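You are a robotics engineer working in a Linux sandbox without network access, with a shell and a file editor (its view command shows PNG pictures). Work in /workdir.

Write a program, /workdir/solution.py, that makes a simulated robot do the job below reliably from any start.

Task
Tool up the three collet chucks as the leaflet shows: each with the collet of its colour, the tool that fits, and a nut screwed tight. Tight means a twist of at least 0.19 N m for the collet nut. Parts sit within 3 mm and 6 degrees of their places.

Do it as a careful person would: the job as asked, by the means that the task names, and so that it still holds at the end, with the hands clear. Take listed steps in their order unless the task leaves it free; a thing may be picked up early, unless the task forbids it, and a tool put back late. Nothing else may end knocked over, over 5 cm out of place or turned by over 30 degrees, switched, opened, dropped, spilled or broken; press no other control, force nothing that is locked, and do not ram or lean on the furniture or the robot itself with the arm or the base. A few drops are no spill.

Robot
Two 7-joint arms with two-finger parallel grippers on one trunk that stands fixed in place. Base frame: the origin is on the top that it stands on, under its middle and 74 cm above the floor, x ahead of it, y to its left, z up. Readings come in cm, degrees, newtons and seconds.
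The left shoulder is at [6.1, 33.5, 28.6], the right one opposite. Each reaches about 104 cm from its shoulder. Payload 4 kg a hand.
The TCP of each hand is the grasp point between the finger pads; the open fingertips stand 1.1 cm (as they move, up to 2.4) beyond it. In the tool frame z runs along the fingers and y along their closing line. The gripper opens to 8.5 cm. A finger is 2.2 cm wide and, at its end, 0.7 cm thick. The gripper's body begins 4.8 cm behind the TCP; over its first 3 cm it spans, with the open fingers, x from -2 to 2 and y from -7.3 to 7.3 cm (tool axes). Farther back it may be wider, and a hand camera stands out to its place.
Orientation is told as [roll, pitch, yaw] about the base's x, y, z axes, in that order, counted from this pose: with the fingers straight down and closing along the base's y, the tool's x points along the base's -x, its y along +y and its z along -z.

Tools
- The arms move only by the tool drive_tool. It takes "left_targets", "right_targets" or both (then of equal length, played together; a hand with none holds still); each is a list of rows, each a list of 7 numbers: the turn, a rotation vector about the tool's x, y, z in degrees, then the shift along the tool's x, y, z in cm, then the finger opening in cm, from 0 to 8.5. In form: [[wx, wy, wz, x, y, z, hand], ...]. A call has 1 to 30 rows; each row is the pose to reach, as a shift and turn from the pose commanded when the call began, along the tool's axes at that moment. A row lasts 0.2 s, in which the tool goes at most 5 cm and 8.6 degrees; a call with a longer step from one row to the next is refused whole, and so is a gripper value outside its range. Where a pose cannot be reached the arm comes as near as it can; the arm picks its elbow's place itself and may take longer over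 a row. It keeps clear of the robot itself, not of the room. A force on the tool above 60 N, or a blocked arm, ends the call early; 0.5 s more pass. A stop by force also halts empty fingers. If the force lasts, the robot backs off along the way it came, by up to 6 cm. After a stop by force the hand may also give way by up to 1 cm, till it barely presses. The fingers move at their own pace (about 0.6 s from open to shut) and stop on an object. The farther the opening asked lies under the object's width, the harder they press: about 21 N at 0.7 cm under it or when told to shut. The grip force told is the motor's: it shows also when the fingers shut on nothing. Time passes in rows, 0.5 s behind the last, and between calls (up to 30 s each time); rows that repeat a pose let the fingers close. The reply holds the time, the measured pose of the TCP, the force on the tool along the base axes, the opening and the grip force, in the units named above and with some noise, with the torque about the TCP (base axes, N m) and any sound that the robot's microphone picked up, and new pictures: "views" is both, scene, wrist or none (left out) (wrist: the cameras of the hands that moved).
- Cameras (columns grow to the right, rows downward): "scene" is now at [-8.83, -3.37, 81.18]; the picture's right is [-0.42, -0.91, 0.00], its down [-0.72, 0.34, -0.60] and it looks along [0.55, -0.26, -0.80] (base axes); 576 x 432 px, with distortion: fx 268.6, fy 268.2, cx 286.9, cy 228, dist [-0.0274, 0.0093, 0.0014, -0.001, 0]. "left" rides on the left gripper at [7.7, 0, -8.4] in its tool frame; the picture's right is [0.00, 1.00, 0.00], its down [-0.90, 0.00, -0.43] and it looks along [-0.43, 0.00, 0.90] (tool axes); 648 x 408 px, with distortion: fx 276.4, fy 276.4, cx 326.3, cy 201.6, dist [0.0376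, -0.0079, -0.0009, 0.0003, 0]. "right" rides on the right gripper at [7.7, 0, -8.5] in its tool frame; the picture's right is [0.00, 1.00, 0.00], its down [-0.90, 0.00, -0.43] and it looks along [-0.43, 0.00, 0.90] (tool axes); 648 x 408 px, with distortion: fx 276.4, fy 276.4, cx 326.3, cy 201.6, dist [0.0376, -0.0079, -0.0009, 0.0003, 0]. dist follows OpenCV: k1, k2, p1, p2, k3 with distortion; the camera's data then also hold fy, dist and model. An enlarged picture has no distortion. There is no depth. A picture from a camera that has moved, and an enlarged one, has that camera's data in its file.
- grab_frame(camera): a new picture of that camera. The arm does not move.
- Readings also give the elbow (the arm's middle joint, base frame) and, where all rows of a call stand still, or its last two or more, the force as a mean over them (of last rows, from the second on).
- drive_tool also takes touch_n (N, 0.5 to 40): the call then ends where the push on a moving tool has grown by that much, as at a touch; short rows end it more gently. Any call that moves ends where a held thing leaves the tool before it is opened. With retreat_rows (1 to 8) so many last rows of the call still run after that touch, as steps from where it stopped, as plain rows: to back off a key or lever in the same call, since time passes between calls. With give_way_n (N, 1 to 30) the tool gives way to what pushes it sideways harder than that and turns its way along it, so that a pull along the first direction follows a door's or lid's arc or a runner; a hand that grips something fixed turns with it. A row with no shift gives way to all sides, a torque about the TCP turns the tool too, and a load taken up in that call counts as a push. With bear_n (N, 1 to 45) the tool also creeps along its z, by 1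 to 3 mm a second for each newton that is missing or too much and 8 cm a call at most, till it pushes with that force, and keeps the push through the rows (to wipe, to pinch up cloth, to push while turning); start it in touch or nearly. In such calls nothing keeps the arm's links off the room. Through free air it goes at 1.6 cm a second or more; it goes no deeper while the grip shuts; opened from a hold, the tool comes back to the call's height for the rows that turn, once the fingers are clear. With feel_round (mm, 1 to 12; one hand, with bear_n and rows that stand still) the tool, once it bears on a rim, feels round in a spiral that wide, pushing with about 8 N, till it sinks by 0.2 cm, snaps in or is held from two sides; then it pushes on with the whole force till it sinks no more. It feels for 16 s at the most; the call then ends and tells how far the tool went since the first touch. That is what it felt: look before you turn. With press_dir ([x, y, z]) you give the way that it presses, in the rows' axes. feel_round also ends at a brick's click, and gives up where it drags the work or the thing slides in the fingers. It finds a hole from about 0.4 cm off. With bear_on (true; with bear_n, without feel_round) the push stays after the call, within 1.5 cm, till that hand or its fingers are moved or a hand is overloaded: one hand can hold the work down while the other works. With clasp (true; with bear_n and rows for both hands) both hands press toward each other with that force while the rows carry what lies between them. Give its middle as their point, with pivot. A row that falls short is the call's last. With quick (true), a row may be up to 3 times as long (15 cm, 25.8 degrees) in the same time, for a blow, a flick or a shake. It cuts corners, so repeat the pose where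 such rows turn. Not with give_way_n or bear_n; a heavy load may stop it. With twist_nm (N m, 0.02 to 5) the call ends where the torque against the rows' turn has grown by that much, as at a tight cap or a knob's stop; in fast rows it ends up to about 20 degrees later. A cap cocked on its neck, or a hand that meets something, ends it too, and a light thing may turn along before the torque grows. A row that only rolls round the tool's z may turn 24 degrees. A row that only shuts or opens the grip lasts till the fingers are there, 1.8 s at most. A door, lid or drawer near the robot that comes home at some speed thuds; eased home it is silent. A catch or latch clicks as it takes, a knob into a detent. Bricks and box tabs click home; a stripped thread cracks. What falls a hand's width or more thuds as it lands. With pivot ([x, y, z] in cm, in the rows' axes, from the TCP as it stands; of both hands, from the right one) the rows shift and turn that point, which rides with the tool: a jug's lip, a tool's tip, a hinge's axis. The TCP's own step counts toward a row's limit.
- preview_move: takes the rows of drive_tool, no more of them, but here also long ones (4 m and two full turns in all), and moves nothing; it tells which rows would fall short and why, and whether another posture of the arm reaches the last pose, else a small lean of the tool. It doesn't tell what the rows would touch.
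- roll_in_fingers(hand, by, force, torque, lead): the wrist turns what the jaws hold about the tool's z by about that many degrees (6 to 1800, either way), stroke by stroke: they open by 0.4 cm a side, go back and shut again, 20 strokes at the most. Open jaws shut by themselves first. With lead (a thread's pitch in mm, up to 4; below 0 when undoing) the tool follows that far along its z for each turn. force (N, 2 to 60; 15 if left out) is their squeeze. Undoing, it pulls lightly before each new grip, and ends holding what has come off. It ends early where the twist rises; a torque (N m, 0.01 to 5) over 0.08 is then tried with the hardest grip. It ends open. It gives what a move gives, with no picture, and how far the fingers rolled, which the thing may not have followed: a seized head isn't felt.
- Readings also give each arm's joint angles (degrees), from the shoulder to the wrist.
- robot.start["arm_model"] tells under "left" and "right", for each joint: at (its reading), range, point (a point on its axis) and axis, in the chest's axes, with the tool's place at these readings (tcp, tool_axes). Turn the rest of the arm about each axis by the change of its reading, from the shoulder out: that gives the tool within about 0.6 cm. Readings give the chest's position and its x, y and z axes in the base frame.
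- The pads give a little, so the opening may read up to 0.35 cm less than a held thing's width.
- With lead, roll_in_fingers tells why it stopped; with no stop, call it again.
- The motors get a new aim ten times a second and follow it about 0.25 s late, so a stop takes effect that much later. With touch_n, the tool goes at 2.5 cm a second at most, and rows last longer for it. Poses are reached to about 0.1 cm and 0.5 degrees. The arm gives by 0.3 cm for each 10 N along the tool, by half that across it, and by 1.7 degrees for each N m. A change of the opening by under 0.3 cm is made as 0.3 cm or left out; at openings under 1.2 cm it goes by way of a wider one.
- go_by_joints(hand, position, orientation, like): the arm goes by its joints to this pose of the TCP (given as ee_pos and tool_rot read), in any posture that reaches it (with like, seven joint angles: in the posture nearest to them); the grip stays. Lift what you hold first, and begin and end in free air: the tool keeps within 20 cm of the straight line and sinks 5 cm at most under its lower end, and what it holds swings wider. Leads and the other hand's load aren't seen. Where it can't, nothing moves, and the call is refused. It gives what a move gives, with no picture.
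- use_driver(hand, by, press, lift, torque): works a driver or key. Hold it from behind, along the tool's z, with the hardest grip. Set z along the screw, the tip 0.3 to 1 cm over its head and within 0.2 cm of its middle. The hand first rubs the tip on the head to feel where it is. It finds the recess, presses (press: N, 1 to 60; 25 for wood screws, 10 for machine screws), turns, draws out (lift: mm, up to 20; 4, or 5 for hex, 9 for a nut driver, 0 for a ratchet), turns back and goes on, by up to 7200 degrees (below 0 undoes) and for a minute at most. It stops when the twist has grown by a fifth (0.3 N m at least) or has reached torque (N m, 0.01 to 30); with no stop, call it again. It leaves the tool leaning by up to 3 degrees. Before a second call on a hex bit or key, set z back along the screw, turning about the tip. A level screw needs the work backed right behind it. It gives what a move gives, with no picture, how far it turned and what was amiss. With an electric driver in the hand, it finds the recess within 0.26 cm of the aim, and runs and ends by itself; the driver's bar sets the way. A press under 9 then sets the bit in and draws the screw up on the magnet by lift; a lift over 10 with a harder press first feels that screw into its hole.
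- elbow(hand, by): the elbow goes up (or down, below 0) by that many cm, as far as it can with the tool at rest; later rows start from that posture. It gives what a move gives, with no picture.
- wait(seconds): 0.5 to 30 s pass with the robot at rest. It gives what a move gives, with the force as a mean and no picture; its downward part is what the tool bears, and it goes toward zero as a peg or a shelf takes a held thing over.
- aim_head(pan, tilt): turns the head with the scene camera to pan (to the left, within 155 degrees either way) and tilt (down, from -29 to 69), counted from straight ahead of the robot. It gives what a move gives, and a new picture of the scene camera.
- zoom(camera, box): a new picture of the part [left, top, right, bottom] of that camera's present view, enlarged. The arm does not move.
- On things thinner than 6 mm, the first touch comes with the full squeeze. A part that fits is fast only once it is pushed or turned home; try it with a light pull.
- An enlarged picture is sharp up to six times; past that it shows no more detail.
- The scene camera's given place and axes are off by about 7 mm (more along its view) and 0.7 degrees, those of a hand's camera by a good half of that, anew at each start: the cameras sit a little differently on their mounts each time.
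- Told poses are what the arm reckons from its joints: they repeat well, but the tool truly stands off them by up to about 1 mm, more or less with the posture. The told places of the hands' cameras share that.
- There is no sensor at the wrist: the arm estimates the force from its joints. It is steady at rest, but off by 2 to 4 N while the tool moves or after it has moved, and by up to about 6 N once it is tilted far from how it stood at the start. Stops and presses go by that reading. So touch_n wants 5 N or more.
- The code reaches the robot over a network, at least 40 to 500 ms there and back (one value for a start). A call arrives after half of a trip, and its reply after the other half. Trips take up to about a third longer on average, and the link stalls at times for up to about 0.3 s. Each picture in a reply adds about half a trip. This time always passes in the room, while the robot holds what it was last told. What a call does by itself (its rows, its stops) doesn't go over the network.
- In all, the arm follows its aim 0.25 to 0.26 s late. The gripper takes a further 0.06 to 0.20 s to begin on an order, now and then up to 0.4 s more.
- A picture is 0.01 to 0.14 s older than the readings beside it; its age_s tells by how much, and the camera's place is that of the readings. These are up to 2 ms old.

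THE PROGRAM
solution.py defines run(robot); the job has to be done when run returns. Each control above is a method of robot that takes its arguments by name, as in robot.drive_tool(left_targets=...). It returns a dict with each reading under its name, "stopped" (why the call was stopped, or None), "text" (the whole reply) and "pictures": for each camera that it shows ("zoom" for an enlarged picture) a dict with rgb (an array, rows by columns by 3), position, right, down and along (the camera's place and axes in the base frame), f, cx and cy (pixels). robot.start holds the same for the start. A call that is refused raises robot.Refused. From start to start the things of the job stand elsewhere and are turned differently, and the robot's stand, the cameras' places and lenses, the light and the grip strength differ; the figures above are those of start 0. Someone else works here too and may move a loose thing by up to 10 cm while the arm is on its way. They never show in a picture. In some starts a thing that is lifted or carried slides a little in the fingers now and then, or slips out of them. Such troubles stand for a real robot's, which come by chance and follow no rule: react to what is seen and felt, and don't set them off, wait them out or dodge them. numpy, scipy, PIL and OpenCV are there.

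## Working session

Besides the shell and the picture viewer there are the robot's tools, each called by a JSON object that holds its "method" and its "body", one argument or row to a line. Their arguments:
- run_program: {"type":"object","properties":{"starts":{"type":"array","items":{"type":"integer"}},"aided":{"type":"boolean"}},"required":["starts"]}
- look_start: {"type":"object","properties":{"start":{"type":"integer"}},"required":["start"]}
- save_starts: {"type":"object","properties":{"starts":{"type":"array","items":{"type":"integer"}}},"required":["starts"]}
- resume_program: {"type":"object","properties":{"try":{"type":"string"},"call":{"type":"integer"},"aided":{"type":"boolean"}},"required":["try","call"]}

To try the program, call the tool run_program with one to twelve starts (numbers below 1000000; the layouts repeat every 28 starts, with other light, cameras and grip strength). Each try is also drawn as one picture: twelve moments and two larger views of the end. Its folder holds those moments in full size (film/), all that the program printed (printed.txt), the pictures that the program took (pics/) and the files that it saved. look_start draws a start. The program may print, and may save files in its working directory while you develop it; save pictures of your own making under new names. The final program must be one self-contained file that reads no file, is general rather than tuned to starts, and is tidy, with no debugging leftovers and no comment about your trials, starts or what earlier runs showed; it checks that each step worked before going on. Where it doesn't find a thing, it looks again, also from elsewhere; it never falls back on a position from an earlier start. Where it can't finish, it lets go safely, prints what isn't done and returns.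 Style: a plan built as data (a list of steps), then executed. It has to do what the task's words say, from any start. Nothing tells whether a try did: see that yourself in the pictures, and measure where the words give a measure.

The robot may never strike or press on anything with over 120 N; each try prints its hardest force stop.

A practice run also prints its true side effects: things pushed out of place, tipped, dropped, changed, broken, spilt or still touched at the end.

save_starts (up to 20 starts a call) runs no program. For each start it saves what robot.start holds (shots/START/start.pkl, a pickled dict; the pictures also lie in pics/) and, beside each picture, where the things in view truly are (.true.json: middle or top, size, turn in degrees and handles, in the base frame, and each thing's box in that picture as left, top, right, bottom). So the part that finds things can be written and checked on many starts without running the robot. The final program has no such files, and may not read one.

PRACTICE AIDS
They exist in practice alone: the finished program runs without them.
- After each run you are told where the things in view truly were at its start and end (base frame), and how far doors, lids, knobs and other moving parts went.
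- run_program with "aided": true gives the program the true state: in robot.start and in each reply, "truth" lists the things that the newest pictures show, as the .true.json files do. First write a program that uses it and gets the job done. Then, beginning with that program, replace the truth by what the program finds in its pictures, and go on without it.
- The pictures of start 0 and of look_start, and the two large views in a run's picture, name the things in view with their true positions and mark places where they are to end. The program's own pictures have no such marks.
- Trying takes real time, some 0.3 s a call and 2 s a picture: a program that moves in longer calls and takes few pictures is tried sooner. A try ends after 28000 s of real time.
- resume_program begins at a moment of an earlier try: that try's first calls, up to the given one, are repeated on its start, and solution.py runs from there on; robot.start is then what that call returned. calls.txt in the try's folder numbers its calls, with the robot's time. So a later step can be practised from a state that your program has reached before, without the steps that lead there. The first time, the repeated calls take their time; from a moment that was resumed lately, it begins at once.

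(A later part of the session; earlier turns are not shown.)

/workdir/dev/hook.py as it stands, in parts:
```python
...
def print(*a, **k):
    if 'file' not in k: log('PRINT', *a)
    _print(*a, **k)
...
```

{"method": "run_program", "body": {
  "starts": [156,157,158,159,160,161,162,163]
}}

```text
start 156: the program ran to its end; ended at 1087 s after 306 calls; force stops 0; side effects: none; picture: runs/043_start156/film.png
truly, at the start (base frame, cm): yellow collet middle [26.9, 4.5, 1.7], turned -147.0 degrees; grinding point middle [20.0, -7.0, 3.9], turned 0.0 degrees; green collet middle [15.7, -21.2, 1.7], turned -21.0 degrees; deburring brush middle [25.5, -7.0, 3.9], turned 0.0 degrees; red collet middle [25.4, -24.4, 1.7], turned -11.0 degrees; edge finder middle [14.5, -7.0, 3.9], turned 0.0 degrees; collet nut middle [85.2, -10.8, 1.0], turned 138.0 degrees; collet nut middle [70.6, -14.4, 1.0], turned -51.0 degrees; collet nut middle [44.9, -22.2, 1.0], turned 113.0 degrees; leaflet middle [44.9, 24.7, 13.3], turned 13.0 degrees
truly, at the end (base frame, cm): yellow collet middle [38.5, -10.0, 8.9], turned -82.0 degrees; grinding point middle [38.5, -10.0, 10.1], turned 15.0 degrees; green collet middle [48.0, -10.0, 8.9], turned 14.0 degrees; deburring brush middle [48.1, -10.0, 10.1], turned 0.0 degrees; red collet middle [57.5, -10.0, 8.9], turned 127.0 degrees; edge finder middle [57.5, -10.1, 10.1], turned 30.0 degrees; collet nut middle [57.5, -10.0, 9.6], turned -97.0 degrees; collet nut middle [38.5, -10.0, 9.6], turned -25.0 degrees; collet nut middle [48.0, -10.0, 9.6], turned -157.0 degrees
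put the red collet into the red chuck: the red collet slipped out of the fingers
put the red collet into the red chuck: the red collet slipped out of the fingers
All three chucks are tooled up.

start 157: the program ran to its end; ended at 889 s after 229 calls; force stops 0; side effects: none; picture: runs/043_start157/film.png
truly, at the start (base frame, cm): yellow collet middle [19.2, -20.0, 1.7], turned 9.0 degrees; grinding point middle [30.0, -7.0, 3.9], turned 0.0 degrees; green collet middle [26.6, 5.1, 1.7], turned -135.0 degrees; deburring brush middle [35.5, -7.0, 3.9], turned 0.0 degrees; red collet middle [46.8, -0.3, 1.7], turned 100.0 degrees; edge finder middle [24.5, -7.0, 3.9], turned 0.0 degrees; collet nut middle [62.5, 5.4, 1.0], turned 12.0 degrees; collet nut middle [91.1, -7.6, 1.0], turned 18.0 degrees; collet nut middle [74.8, -19.7, 1.0], turned -38.0 degrees; leaflet middle [61.5, 24.4, 13.3], turned 12.0 degrees
truly, at the end (base frame, cm): yellow collet middle [48.5, -10.0, 8.9], turned 48.0 degrees; grinding point middle [48.4, -10.0, 10.1], turned -15.0 degrees; green collet middle [58.0, -10.0, 8.9], turned 174.0 degrees; deburring brush middle [58.0, -10.0, 10.1], turned -14.0 degrees; red collet middle [67.5, -10.0, 8.9], turned 52.0 degrees; edge finder middle [67.5, -10.0, 10.1], turned -45.0 degrees; collet nut middle [48.5, -10.0, 9.6], turned 11.0 degrees; collet nut middle [67.5, -10.0, 9.6], turned 108.0 degrees; collet nut middle [58.0, -10.0, 9.6], turned 36.0 degrees
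All three chucks are tooled up.

start 158: the program ran to its end; ended at 859 s after 238 calls; force stops 0; side effects: none; picture: runs/043_start158/film.png
truly, at the start (base frame, cm): yellow collet middle [55.0, 1.8, 1.7], turned -162.0 degrees; grinding point middle [30.0, -7.0, 3.9], turned 0.0 degrees; green collet middle [30.5, 6.3, 1.7], turned 22.0 degrees; deburring brush middle [35.5, -7.0, 3.9], turned 0.0 degrees; red collet middle [21.5, -26.3, 1.7], turned -161.0 degrees; edge finder middle [24.5, -7.0, 3.9], turned 0.0 degrees; collet nut middle [71.7, -26.2, 1.0], turned -159.0 degrees; collet nut middle [77.7, 1.8, 1.0], turned -162.0 degrees; collet nut middle [88.7, -4.0, 1.0], turned -167.0 degrees; leaflet middle [56.6, 25.9, 13.3], turned 5.0 degrees
truly, at the end (base frame, cm): yellow collet middle [48.5, -10.0, 8.9], turned 132.0 degrees; grinding point middle [48.5, -10.0, 10.1], turned 15.0 degrees; green collet middle [58.0, -10.0, 8.9], turned 26.0 degrees; deburring brush middle [58.0, -10.0, 10.1], turned 0.0 degrees; red collet middle [67.5, -10.0, 8.9], turned -33.0 degrees; edge finder middle [67.5, -10.0, 10.1], turned -46.0 degrees; collet nut middle [48.5, -10.0, 9.6], turned -99.0 degrees; collet nut middle [58.0, -10.0, 9.6], turned -177.0 degrees; collet nut middle [67.5, -10.0, 9.6], turned -166.0 degrees
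All three chucks are tooled up.

start 159: the program ran to its end; ended at 830 s after 239 calls; force stops 0; side effects: none; picture: runs/043_start159/film.png
truly, at the start (base frame, cm): yellow collet middle [55.0, -0.1, 1.7], turned -97.0 degrees; grinding point middle [20.0, -7.0, 3.9], turned 0.0 degrees; green collet middle [42.3, 5.4, 1.7], turned -160.0 degrees; deburring brush middle [25.5, -7.0, 3.9], turned 0.0 degrees; red collet middle [32.1, -25.3, 1.7], turned -67.0 degrees; edge finder middle [14.5, -7.0, 3.9], turned 0.0 degrees; collet nut middle [90.4, -16.7, 1.0], turned 102.0 degrees; collet nut middle [74.3, -19.2, 1.0], turned -148.0 degrees; collet nut middle [52.0, 6.4, 1.0], turned -35.0 degrees; leaflet middle [45.9, 25.1, 13.3], turned -8.0 degrees
truly, at the end (base frame, cm): yellow collet middle [38.5, -10.0, 8.9], turned -116.0 degrees; grinding point middle [38.5, -10.0, 10.1], turned 21.0 degrees; green collet middle [48.0, -10.0, 8.9], turned 112.0 degrees; deburring brush middle [48.0, -10.0, 10.1], turned 1.0 degrees; red collet middle [57.5, -10.0, 8.9], turned -40.0 degrees; edge finder middle [57.4, -10.0, 10.1], turned 26.0 degrees; collet nut middle [57.5, -10.0, 9.6], turned -152.0 degrees; collet nut middle [48.0, -10.0, 9.6], turned -58.0 degrees; collet nut middle [38.5, -10.0, 9.6], turned -69.0 degrees
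All three chucks are tooled up.

start 160: the program ran to its end; ended at 826 s after 228 calls; force stops 0; side effects: none; picture: runs/043_start160/film.png
truly, at the start (base frame, cm): yellow collet middle [58.9, -2.6, 1.7], turned -103.0 degrees; grinding point middle [70.0, 7.0, 3.9], turned 180.0 degrees; green collet middle [72.3, 25.2, 1.7], turned 73.0 degrees; deburring brush middle [64.5, 7.0, 3.9], turned -180.0 degrees; red collet middle [37.8, -5.9, 1.7], turned 0.0 degrees; edge finder middle [75.5, 7.0, 3.9], turned 180.0 degrees; collet nut middle [29.9, 23.8, 1.0], turned -9.0 degrees; collet nut middle [8.5, 19.7, 1.0], turned 18.0 degrees; collet nut middle [2.1, 10.4, 1.0], turned 127.0 degrees; leaflet middle [55.2, -23.4, 13.3], turned -173.0 degrees
truly, at the end (base frame, cm): yellow collet middle [51.5, 10.0, 8.9], turned -68.0 degrees; grinding point middle [51.4, 10.0, 10.1], turned 165.0 degrees; green collet middle [42.0, 10.0, 8.9], turned 11.0 degrees; deburring brush middle [42.0, 10.0, 10.1], turned 180.0 degrees; red collet middle [32.5, 10.0, 8.9], turned 7.0 degrees; edge finder middle [32.5, 10.1, 10.1], turned 150.0 degrees; collet nut middle [51.5, 10.0, 9.6], turned -6.0 degrees; collet nut middle [42.0, 10.0, 9.6], turned 63.0 degrees; collet nut middle [32.5, 10.0, 9.6], turned 97.0 degrees
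All three chucks are tooled up.

start 161: the program ran to its end; ended at 825 s after 229 calls; force stops 0; side effects: none; picture: runs/043_start161/film.png
truly, at the start (base frame, cm): yellow collet middle [38.0, 3.3, 1.7], turned 49.0 degrees; grinding point middle [30.0, -7.0, 3.9], turned 0.0 degrees; green collet middle [52.7, 1.7, 1.7], turned 82.0 degrees; deburring brush middle [35.5, -7.0, 3.9], turned 0.0 degrees; red collet middle [19.5, -24.9, 1.7], turned 115.0 degrees; edge finder middle [24.5, -7.0, 3.9], turned 0.0 degrees; collet nut middle [79.2, -0.3, 1.0], turned -60.0 degrees; collet nut middle [69.4, -20.3, 1.0], turned 119.0 degrees; collet nut middle [78.2, -22.4, 1.0], turned -31.0 degrees; leaflet middle [66.6, 22.8, 13.3], turned 18.0 degrees
truly, at the end (base frame, cm): yellow collet middle [48.5, -10.0, 8.9], turned 11.0 degrees; grinding point middle [48.5, -10.0, 10.1], turned 15.0 degrees; green collet middle [58.0, -10.0, 8.9], turned 27.0 degrees; deburring brush middle [58.0, -10.0, 10.1], turned 1.0 degrees; red collet middle [67.4, -10.0, 8.9], turned -113.0 degrees; edge finder middle [67.4, -10.0, 10.1], turned -30.0 degrees; collet nut middle [67.5, -10.0, 9.6], turned -59.0 degrees; collet nut middle [58.0, -10.0, 9.6], turned -151.0 degrees; collet nut middle [48.5, -10.0, 9.6], turned -1.0 degrees
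All three chucks are tooled up.

start 162: the program ran to its end; ended at 872 s after 244 calls; force stops 0; side effects: none; picture: runs/043_start162/film.png
truly, at the start (base frame, cm): yellow collet middle [41.2, -30.8, 1.7], turned -31.0 degrees; grinding point middle [30.0, -7.0, 3.9], turned 0.0 degrees; green collet middle [23.1, 4.1, 1.7], turned 2.0 degrees; deburring brush middle [35.5, -7.0, 3.9], turned 0.0 degrees; red collet middle [56.4, -20.1, 1.7], turned 177.0 degrees; edge finder middle [24.5, -7.0, 3.9], turned 0.0 degrees; collet nut middle [66.8, -19.4, 1.0], turned 60.0 degrees; collet nut middle [60.7, 2.8, 1.0], turned 7.0 degrees; collet nut middle [82.9, -19.6, 1.0], turned 157.0 degrees; leaflet middle [54.2, 26.3, 13.3], turned 9.0 degrees
truly, at the end (base frame, cm): yellow collet middle [48.5, -10.0, 8.9], turned 29.0 degrees; grinding point middle [48.5, -10.0, 10.1], turned -29.0 degrees; green collet middle [58.0, -10.0, 8.9], turned -27.0 degrees; deburring brush middle [58.0, -10.0, 10.1], turned -15.0 degrees; red collet middle [67.4, -10.0, 8.9], turned -130.0 degrees; edge finder middle [67.4, -10.0, 10.1], turned -28.0 degrees; collet nut middle [48.5, -10.0, 9.6], turned 119.0 degrees; collet nut middle [58.0, -10.0, 9.6], turned 39.0 degrees; collet nut middle [67.5, -10.0, 9.6], turned 153.0 degrees
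All three chucks are tooled up.

start 163: the program ran to its end; ended at 995 s after 294 calls; force stops 0; side effects: none; picture: runs/043_start163/film.png
truly, at the start (base frame, cm): yellow collet middle [4.6, 8.5, 1.7], turned 168.0 degrees; grinding point middle [23.0, 30.0, 3.9], turned -90.0 degrees; green collet middle [31.8, 12.2, 1.7], turned -114.0 degrees; deburring brush middle [23.0, 24.5, 3.9], turned -90.0 degrees; red collet middle [28.5, 7.1, 1.7], turned 155.0 degrees; edge finder middle [23.0, 35.5, 3.9], turned -90.0 degrees; collet nut middle [31.0, -13.5, 1.0], turned -171.0 degrees; collet nut middle [26.5, -28.9, 1.0], turned 80.0 degrees; collet nut middle [15.1, -20.2, 1.0], turned -159.0 degrees; leaflet middle [49.2, -0.5, 13.3], turned -92.0 degrees
truly, at the end (base frame, cm): yellow collet middle [20.0, 11.5, 8.9], turned -112.0 degrees; grinding point middle [20.0, 11.6, 10.1], turned -97.0 degrees; green collet middle [20.0, 2.0, 8.9], turned -82.0 degrees; deburring brush middle [20.0, 2.0, 10.1], turned -105.0 degrees; red collet middle [20.0, -7.5, 8.9], turned 83.0 degrees; edge finder middle [19.9, -7.5, 10.1], turned -60.0 degrees; collet nut middle [20.0, 11.5, 9.6], turned 159.0 degrees; collet nut middle [20.0, 2.0, 9.6], turned 82.0 degrees; collet nut middle [20.0, -7.5, 9.6], turned -97.0 degrees
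put the yellow collet into the yellow chuck: the yellow collet slipped out of the fingers
put the grinding point into the yellow chuck: the grinding point slipped out of the fingers
All three chucks are tooled up.
```

```bash
cd /workdir && cmp solution.py /tmp/solution_041.py && echo same && wc -l solution.py && python3 -m py_compile solution.py && ls runs | tail -40 && ls runs/042_start153 && tail -40 runs/042_start153/printed.txt
```

```text
same
1921 solution.py
034_start132
035_start132
036_start132
037_start132
038_start132
039_start133
040_start12
040_start17
040_start21
040_start25
040_start3
040_start8
041_start136
041_start137
041_start138
041_start139
041_start140
041_start141
041_start142
041_start143
041_start144
041_start145
041_start146
041_start147
042_start148
042_start149
042_start150
042_start151
042_start152
042_start153
042_start154
042_start155
043_start156
043_start157
043_start158
043_start159
043_start160
043_start161
043_start162
043_start163
calls.txt
film
film.png
pics
printed.txt
solution.py
All three chucks are tooled up.
```

```bash
cd /workdir && grep -nE "open\(|truth|pickle|imwrite|\.save\(|np\.load|start [0-9]|trial|earlier run|TODO|DEBUG|debug" solution.py | head -20; sed -n 1,60p solution.py
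```

```text
"""Tool up three collet chucks: collets, then tools, then nuts screwed tight.

Lengths are in cm and angles in radians unless a name says degrees; places are in the base frame.
The head camera maps the bench, the hand cameras are calibrated on the chucks and measure every
part before it is taken, while it is held and after it is placed.
"""
from collections import namedtuple
from dataclasses import dataclass, field, replace
from functools import cached_property
from itertools import permutations, product

import cv2
import numpy as np
from scipy import ndimage
from scipy.optimize import least_squares
from scipy.sparse.csgraph import dijkstra
from scipy.spatial import ConvexHull
from scipy.spatial.transform import Rotation


class Trouble(Exception):
    """A step did not go as it should; the text tells what was seen or felt."""


class Slipped(Trouble):
    """A held part has left the fingers."""


# ---------------------------------------------------------------------------------- geometry

AHEAD, LEFT, UP = np.eye(3)
FINGERS_DOWN = np.diag([-1.0, 1.0, -1.0])
DEG = np.pi / 180
YAWS = np.arange(0, 360, 15) * DEG


def norm(v):
    return np.linalg.norm(v, axis=-1)


def unit(v):
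    return v / np.maximum(norm(v), 1e-9)[..., None]


def inverse(rot):
    return np.swapaxes(rot, -1, -2)


def apply(rot, v):
    return (rot @ np.asarray(v, float)[..., None])[..., 0]


def turn(vector):
    """Rotation matrices of rotation vectors."""
    vector = np.asarray(vector, float)
    return Rotation.from_rotvec(vector.reshape(-1, 3)).as_matrix().reshape(vector.shape[:-1] + (3, 3))


def turn_about(axis, angle):
    return turn(np.asarray(angle, float)[..., None] * axis)
```

View /workdir/runs/042_start153/film.png

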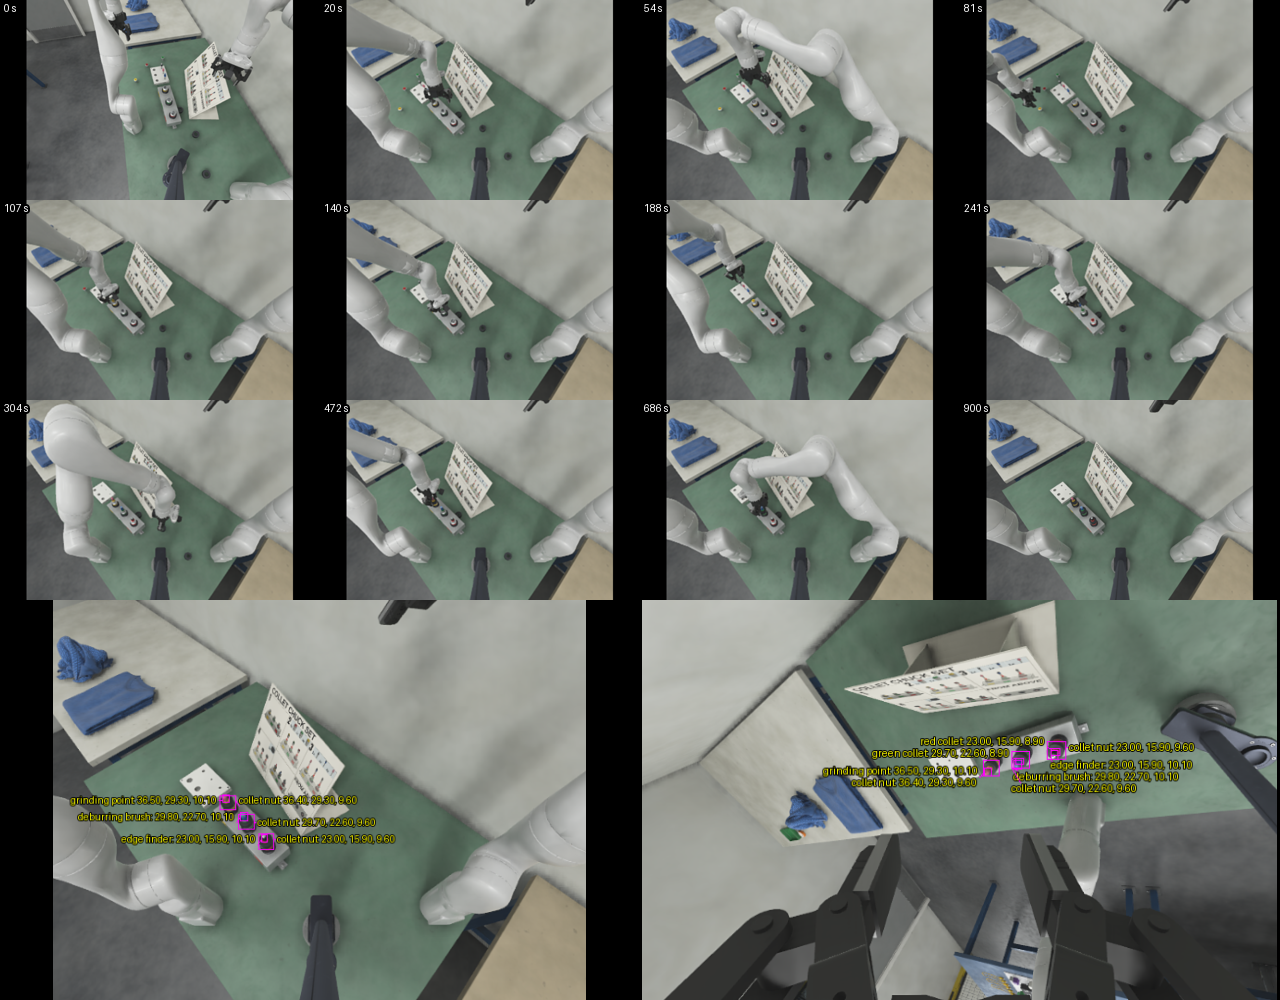

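```bash
cd /workdir && ls runs/042_start153/film runs/042_start153/pics | head -150 | tr '\n' ' '; echo; for d in runs/041_* runs/042_* runs/043_*; do cmp -s $d/solution.py solution.py && s=same || s=DIFF; echo "$d $s :: $(cat $d/printed.txt | tr '\n' '|' | cut -c1-260)"; done
```

```text
runs/042_start153/film: 00_0s.png 01_20s.png 02_54s.png 03_81s.png 04_107s.png 05_140s.png 06_188s.png 07_241s.png 08_304s.png 09_472s.png 10_686s.png 11_900s.png  runs/042_start153/pics: 000_left.json 000_left.png 000_right.json 000_right.png 000_scene.json 000_scene.png 004_scene.json 004_scene.png 005_zoom.json 005_zoom.png 008_left.json 008_left.png 011_left.json 011_left.png 013_left.json 013_left.png 016_left.json 016_left.png 021_right.json 021_right.png 024_right.json 024_right.png 027_right.json 027_right.png 030_right.json 030_right.png 032_scene.json 032_scene.png 033_zoom.json 033_zoom.png 034_zoom.json 034_zoom.png 035_zoom.json 035_zoom.png 036_zoom.json 036_zoom.png 037_zoom.json 037_zoom.png 038_zoom.json 038_zoom.png 039_zoom.json 039_zoom.png 040_zoom.json 040_zoom.png 042_zoom.json 042_zoom.png 043_zoom.json 043_zoom.png 044_zoom.json 044_zoom.png 045_zoom.json 045_zoom.png 046_zoom.json 046_zoom.png 047_zoom.json 047_zoom.png 048_zoom.json 048_zoom.png 049_zoom.json 049_zoom.png 050_zoom.json 050_zoom.png 056_zoom.json 056_zoom.png 060_zoom.json 060_zoom.png 065_zoom.json 065_zoom.png 068_zoom.json 068_zoom.png 073_zoom.json 073_zoom.png 076_zoom.json 076_zoom.png 080_zoom.json 080_zoom.png 085_zoom.json 085_zoom.png 087_zoom.json 087_zoom.png 092_zoom.json 092_zoom.png 095_zoom.json 095_zoom.png 098_zoom.json 098_zoom.png 105_zoom.json 105_zoom.png 107_zoom.json 107_zoom.png 112_zoom.json 112_zoom.png 115_zoom.json 115_zoom.png 119_zoom.json 119_zoom.png 125_zoom.json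 125_zoom.png 127_zoom.json 127_zoom.png 132_zoom.json 132_zoom.png 134_zoom.json 134_zoom.png 138_zoom.json 138_zoom.png 143_zoom.json 143_zoom.png 146_zoom.json 146_zoom.png 148_zoom.json 148_zoom.png 153_zoom.json 153_zoom.png 155_zoom.json 155_zoom.png 158_zoom.json 158_zoom.png 163_zoom.json 163_zoom.png 165_zoom.json 165_zoom.png 170_zoom.json 170_zoom.png 174_zoom.json 174_zoom.png 178_zoom.json 178_zoom.png 184_zoom.json 184_zoom.png 186_zoom.json 186_zoom.png 190_zoom.json 190_zoom.png 193_zoom.json 
runs/041_start136 same :: All three chucks are tooled up.|
runs/041_start137 same :: put the edge finder into the red chuck: the edge finder slipped out of the fingers|All three chucks are tooled up.|
runs/041_start138 same :: put the green collet into the green chuck: the green collet slipped out of the fingers|All three chucks are tooled up.|
runs/041_start139 same :: All three chucks are tooled up.|
runs/041_start140 same :: All three chucks are tooled up.|
runs/041_start141 same :: All three chucks are tooled up.|
runs/041_start142 same :: All three chucks are tooled up.|
runs/041_start143 same :: put the edge finder into the red chuck: the edge finder slipped out of the fingers|All three chucks are tooled up.|
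runs/041_start144 same :: put the grinding point into the yellow chuck: the grinding point slipped out of the fingers|All three chucks are tooled up.|
runs/041_start145 same :: All three chucks are tooled up.|
runs/041_start146 same :: All three chucks are tooled up.|
runs/041_start147 same :: All three chucks are tooled up.|
runs/042_start148 same :: All three chucks are tooled up.|
runs/042_start149 same :: put the edge finder into the red chuck: the edge finder slipped out of the fingers|All three chucks are tooled up.|
runs/042_start150 same :: All three chucks are tooled up.|
runs/042_start151 same :: All three chucks are tooled up.|
runs/042_start152 same :: set a nut on the green chuck: the nut slipped out of the fingers|All three chucks are tooled up.|
runs/042_start153 same :: All three chucks are tooled up.|
runs/042_start154 same :: All three chucks are tooled up.|
runs/042_start155 same :: All three chucks are tooled up.|
runs/043_start156 same :: put the red collet into the red chuck: the red collet slipped out of the fingers|put the red collet into the red chuck: the red collet slipped out of the fingers|All three chucks are tooled up.|
runs/043_start157 same :: All three chucks are tooled up.|
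runs/043_start158 same :: All three chucks are tooled up.|
runs/043_start159 same :: All three chucks are tooled up.|
runs/043_start160 same :: All three chucks are tooled up.|
runs/043_start161 same :: All three chucks are tooled up.|
runs/043_start162 same :: All three chucks are tooled up.|
runs/043_start163 same :: put the yellow collet into the yellow chuck: the yellow collet slipped out of the fingers|put the grinding point into the yellow chuck: the grinding point slipped out of the fingers|All three chucks are tooled up.|
```

```bash
cd /workdir && python3 - <<'E'
import glob,os
from PIL import Image, ImageDraw
fs=sorted(glob.glob('runs/042_start153/pics/*_zoom.png'))
fs=[f for f in fs if int(os.path.basename(f)[:3])>=56]
print(len(fs))
W=180;cols=9
rows=(len(fs)+cols-1)//cols
im=Image.new('RGB',(W*cols,W*rows))
d=ImageDraw.Draw(im)
for i,f in enumerate(fs):
    a=Image.open(f).convert('RGB');a.thumbnail((W,W))
    im.paste(a,((i%cols)*W,(i//cols)*W));d.text(((i%cols)*W+3,(i//cols)*W+3),os.path.basename(f)[:3],fill=(255,255,0))
im.save('/tmp/sheet153.png');print(im.size)
E
```

```text
52
(1620, 1080)
```

View /tmp/sheet153.png

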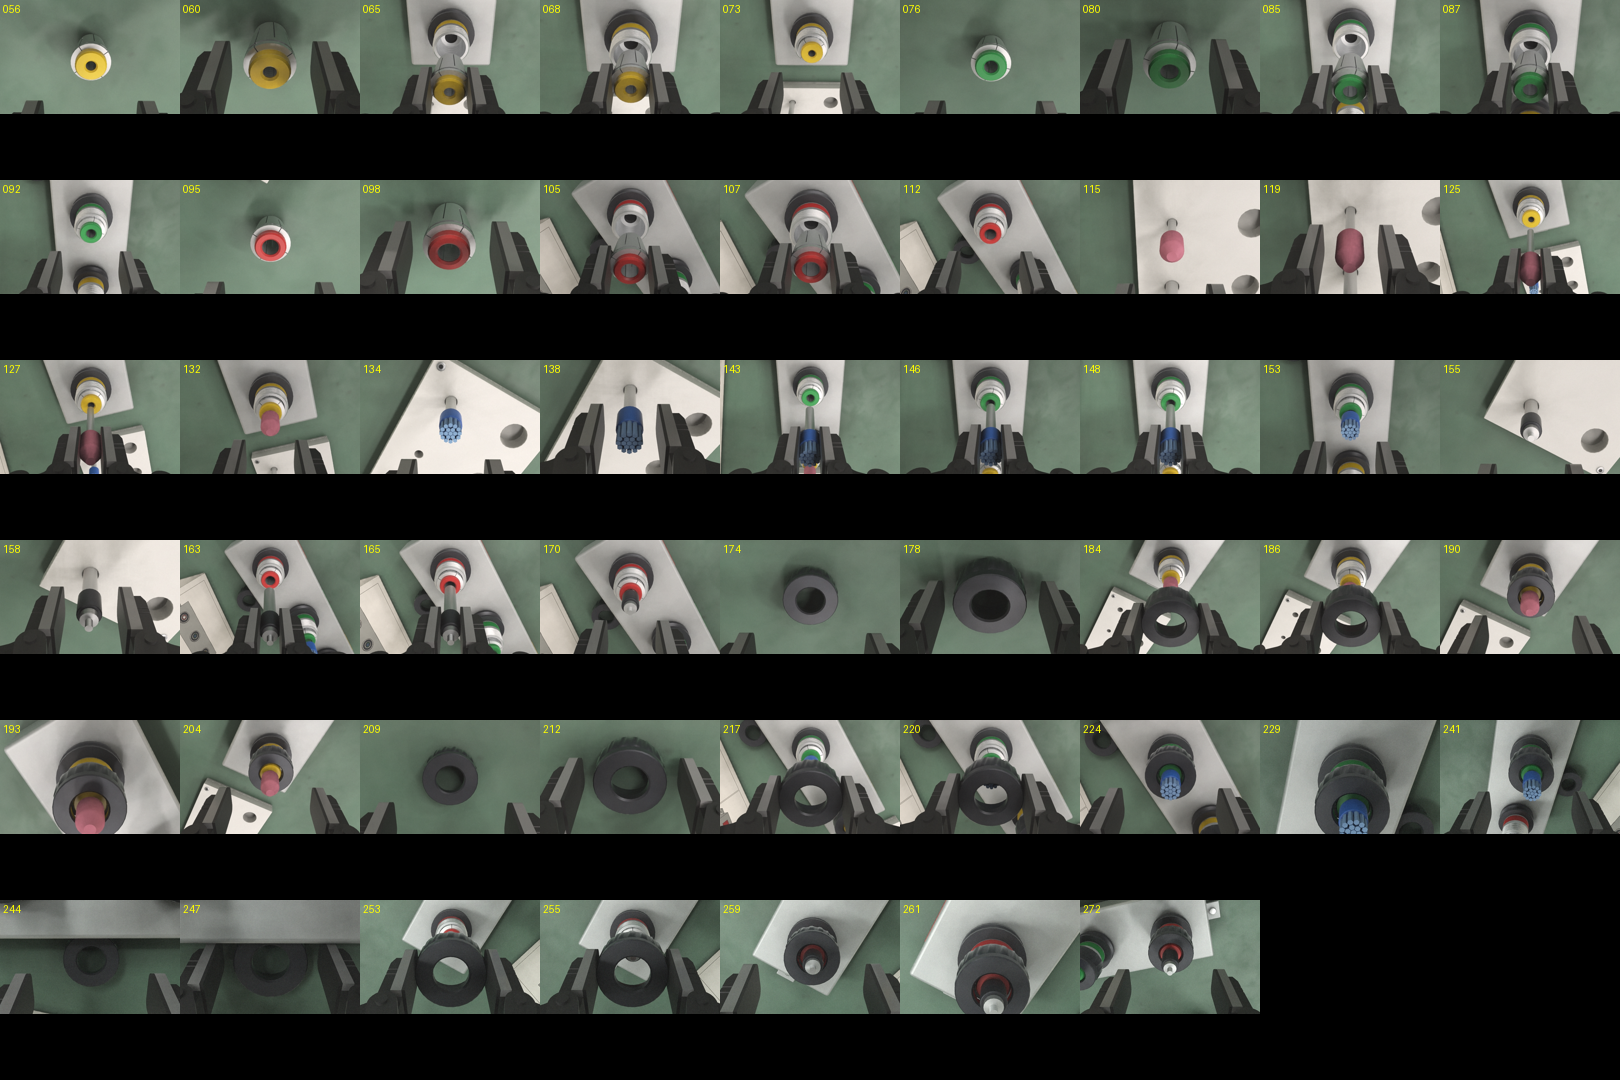

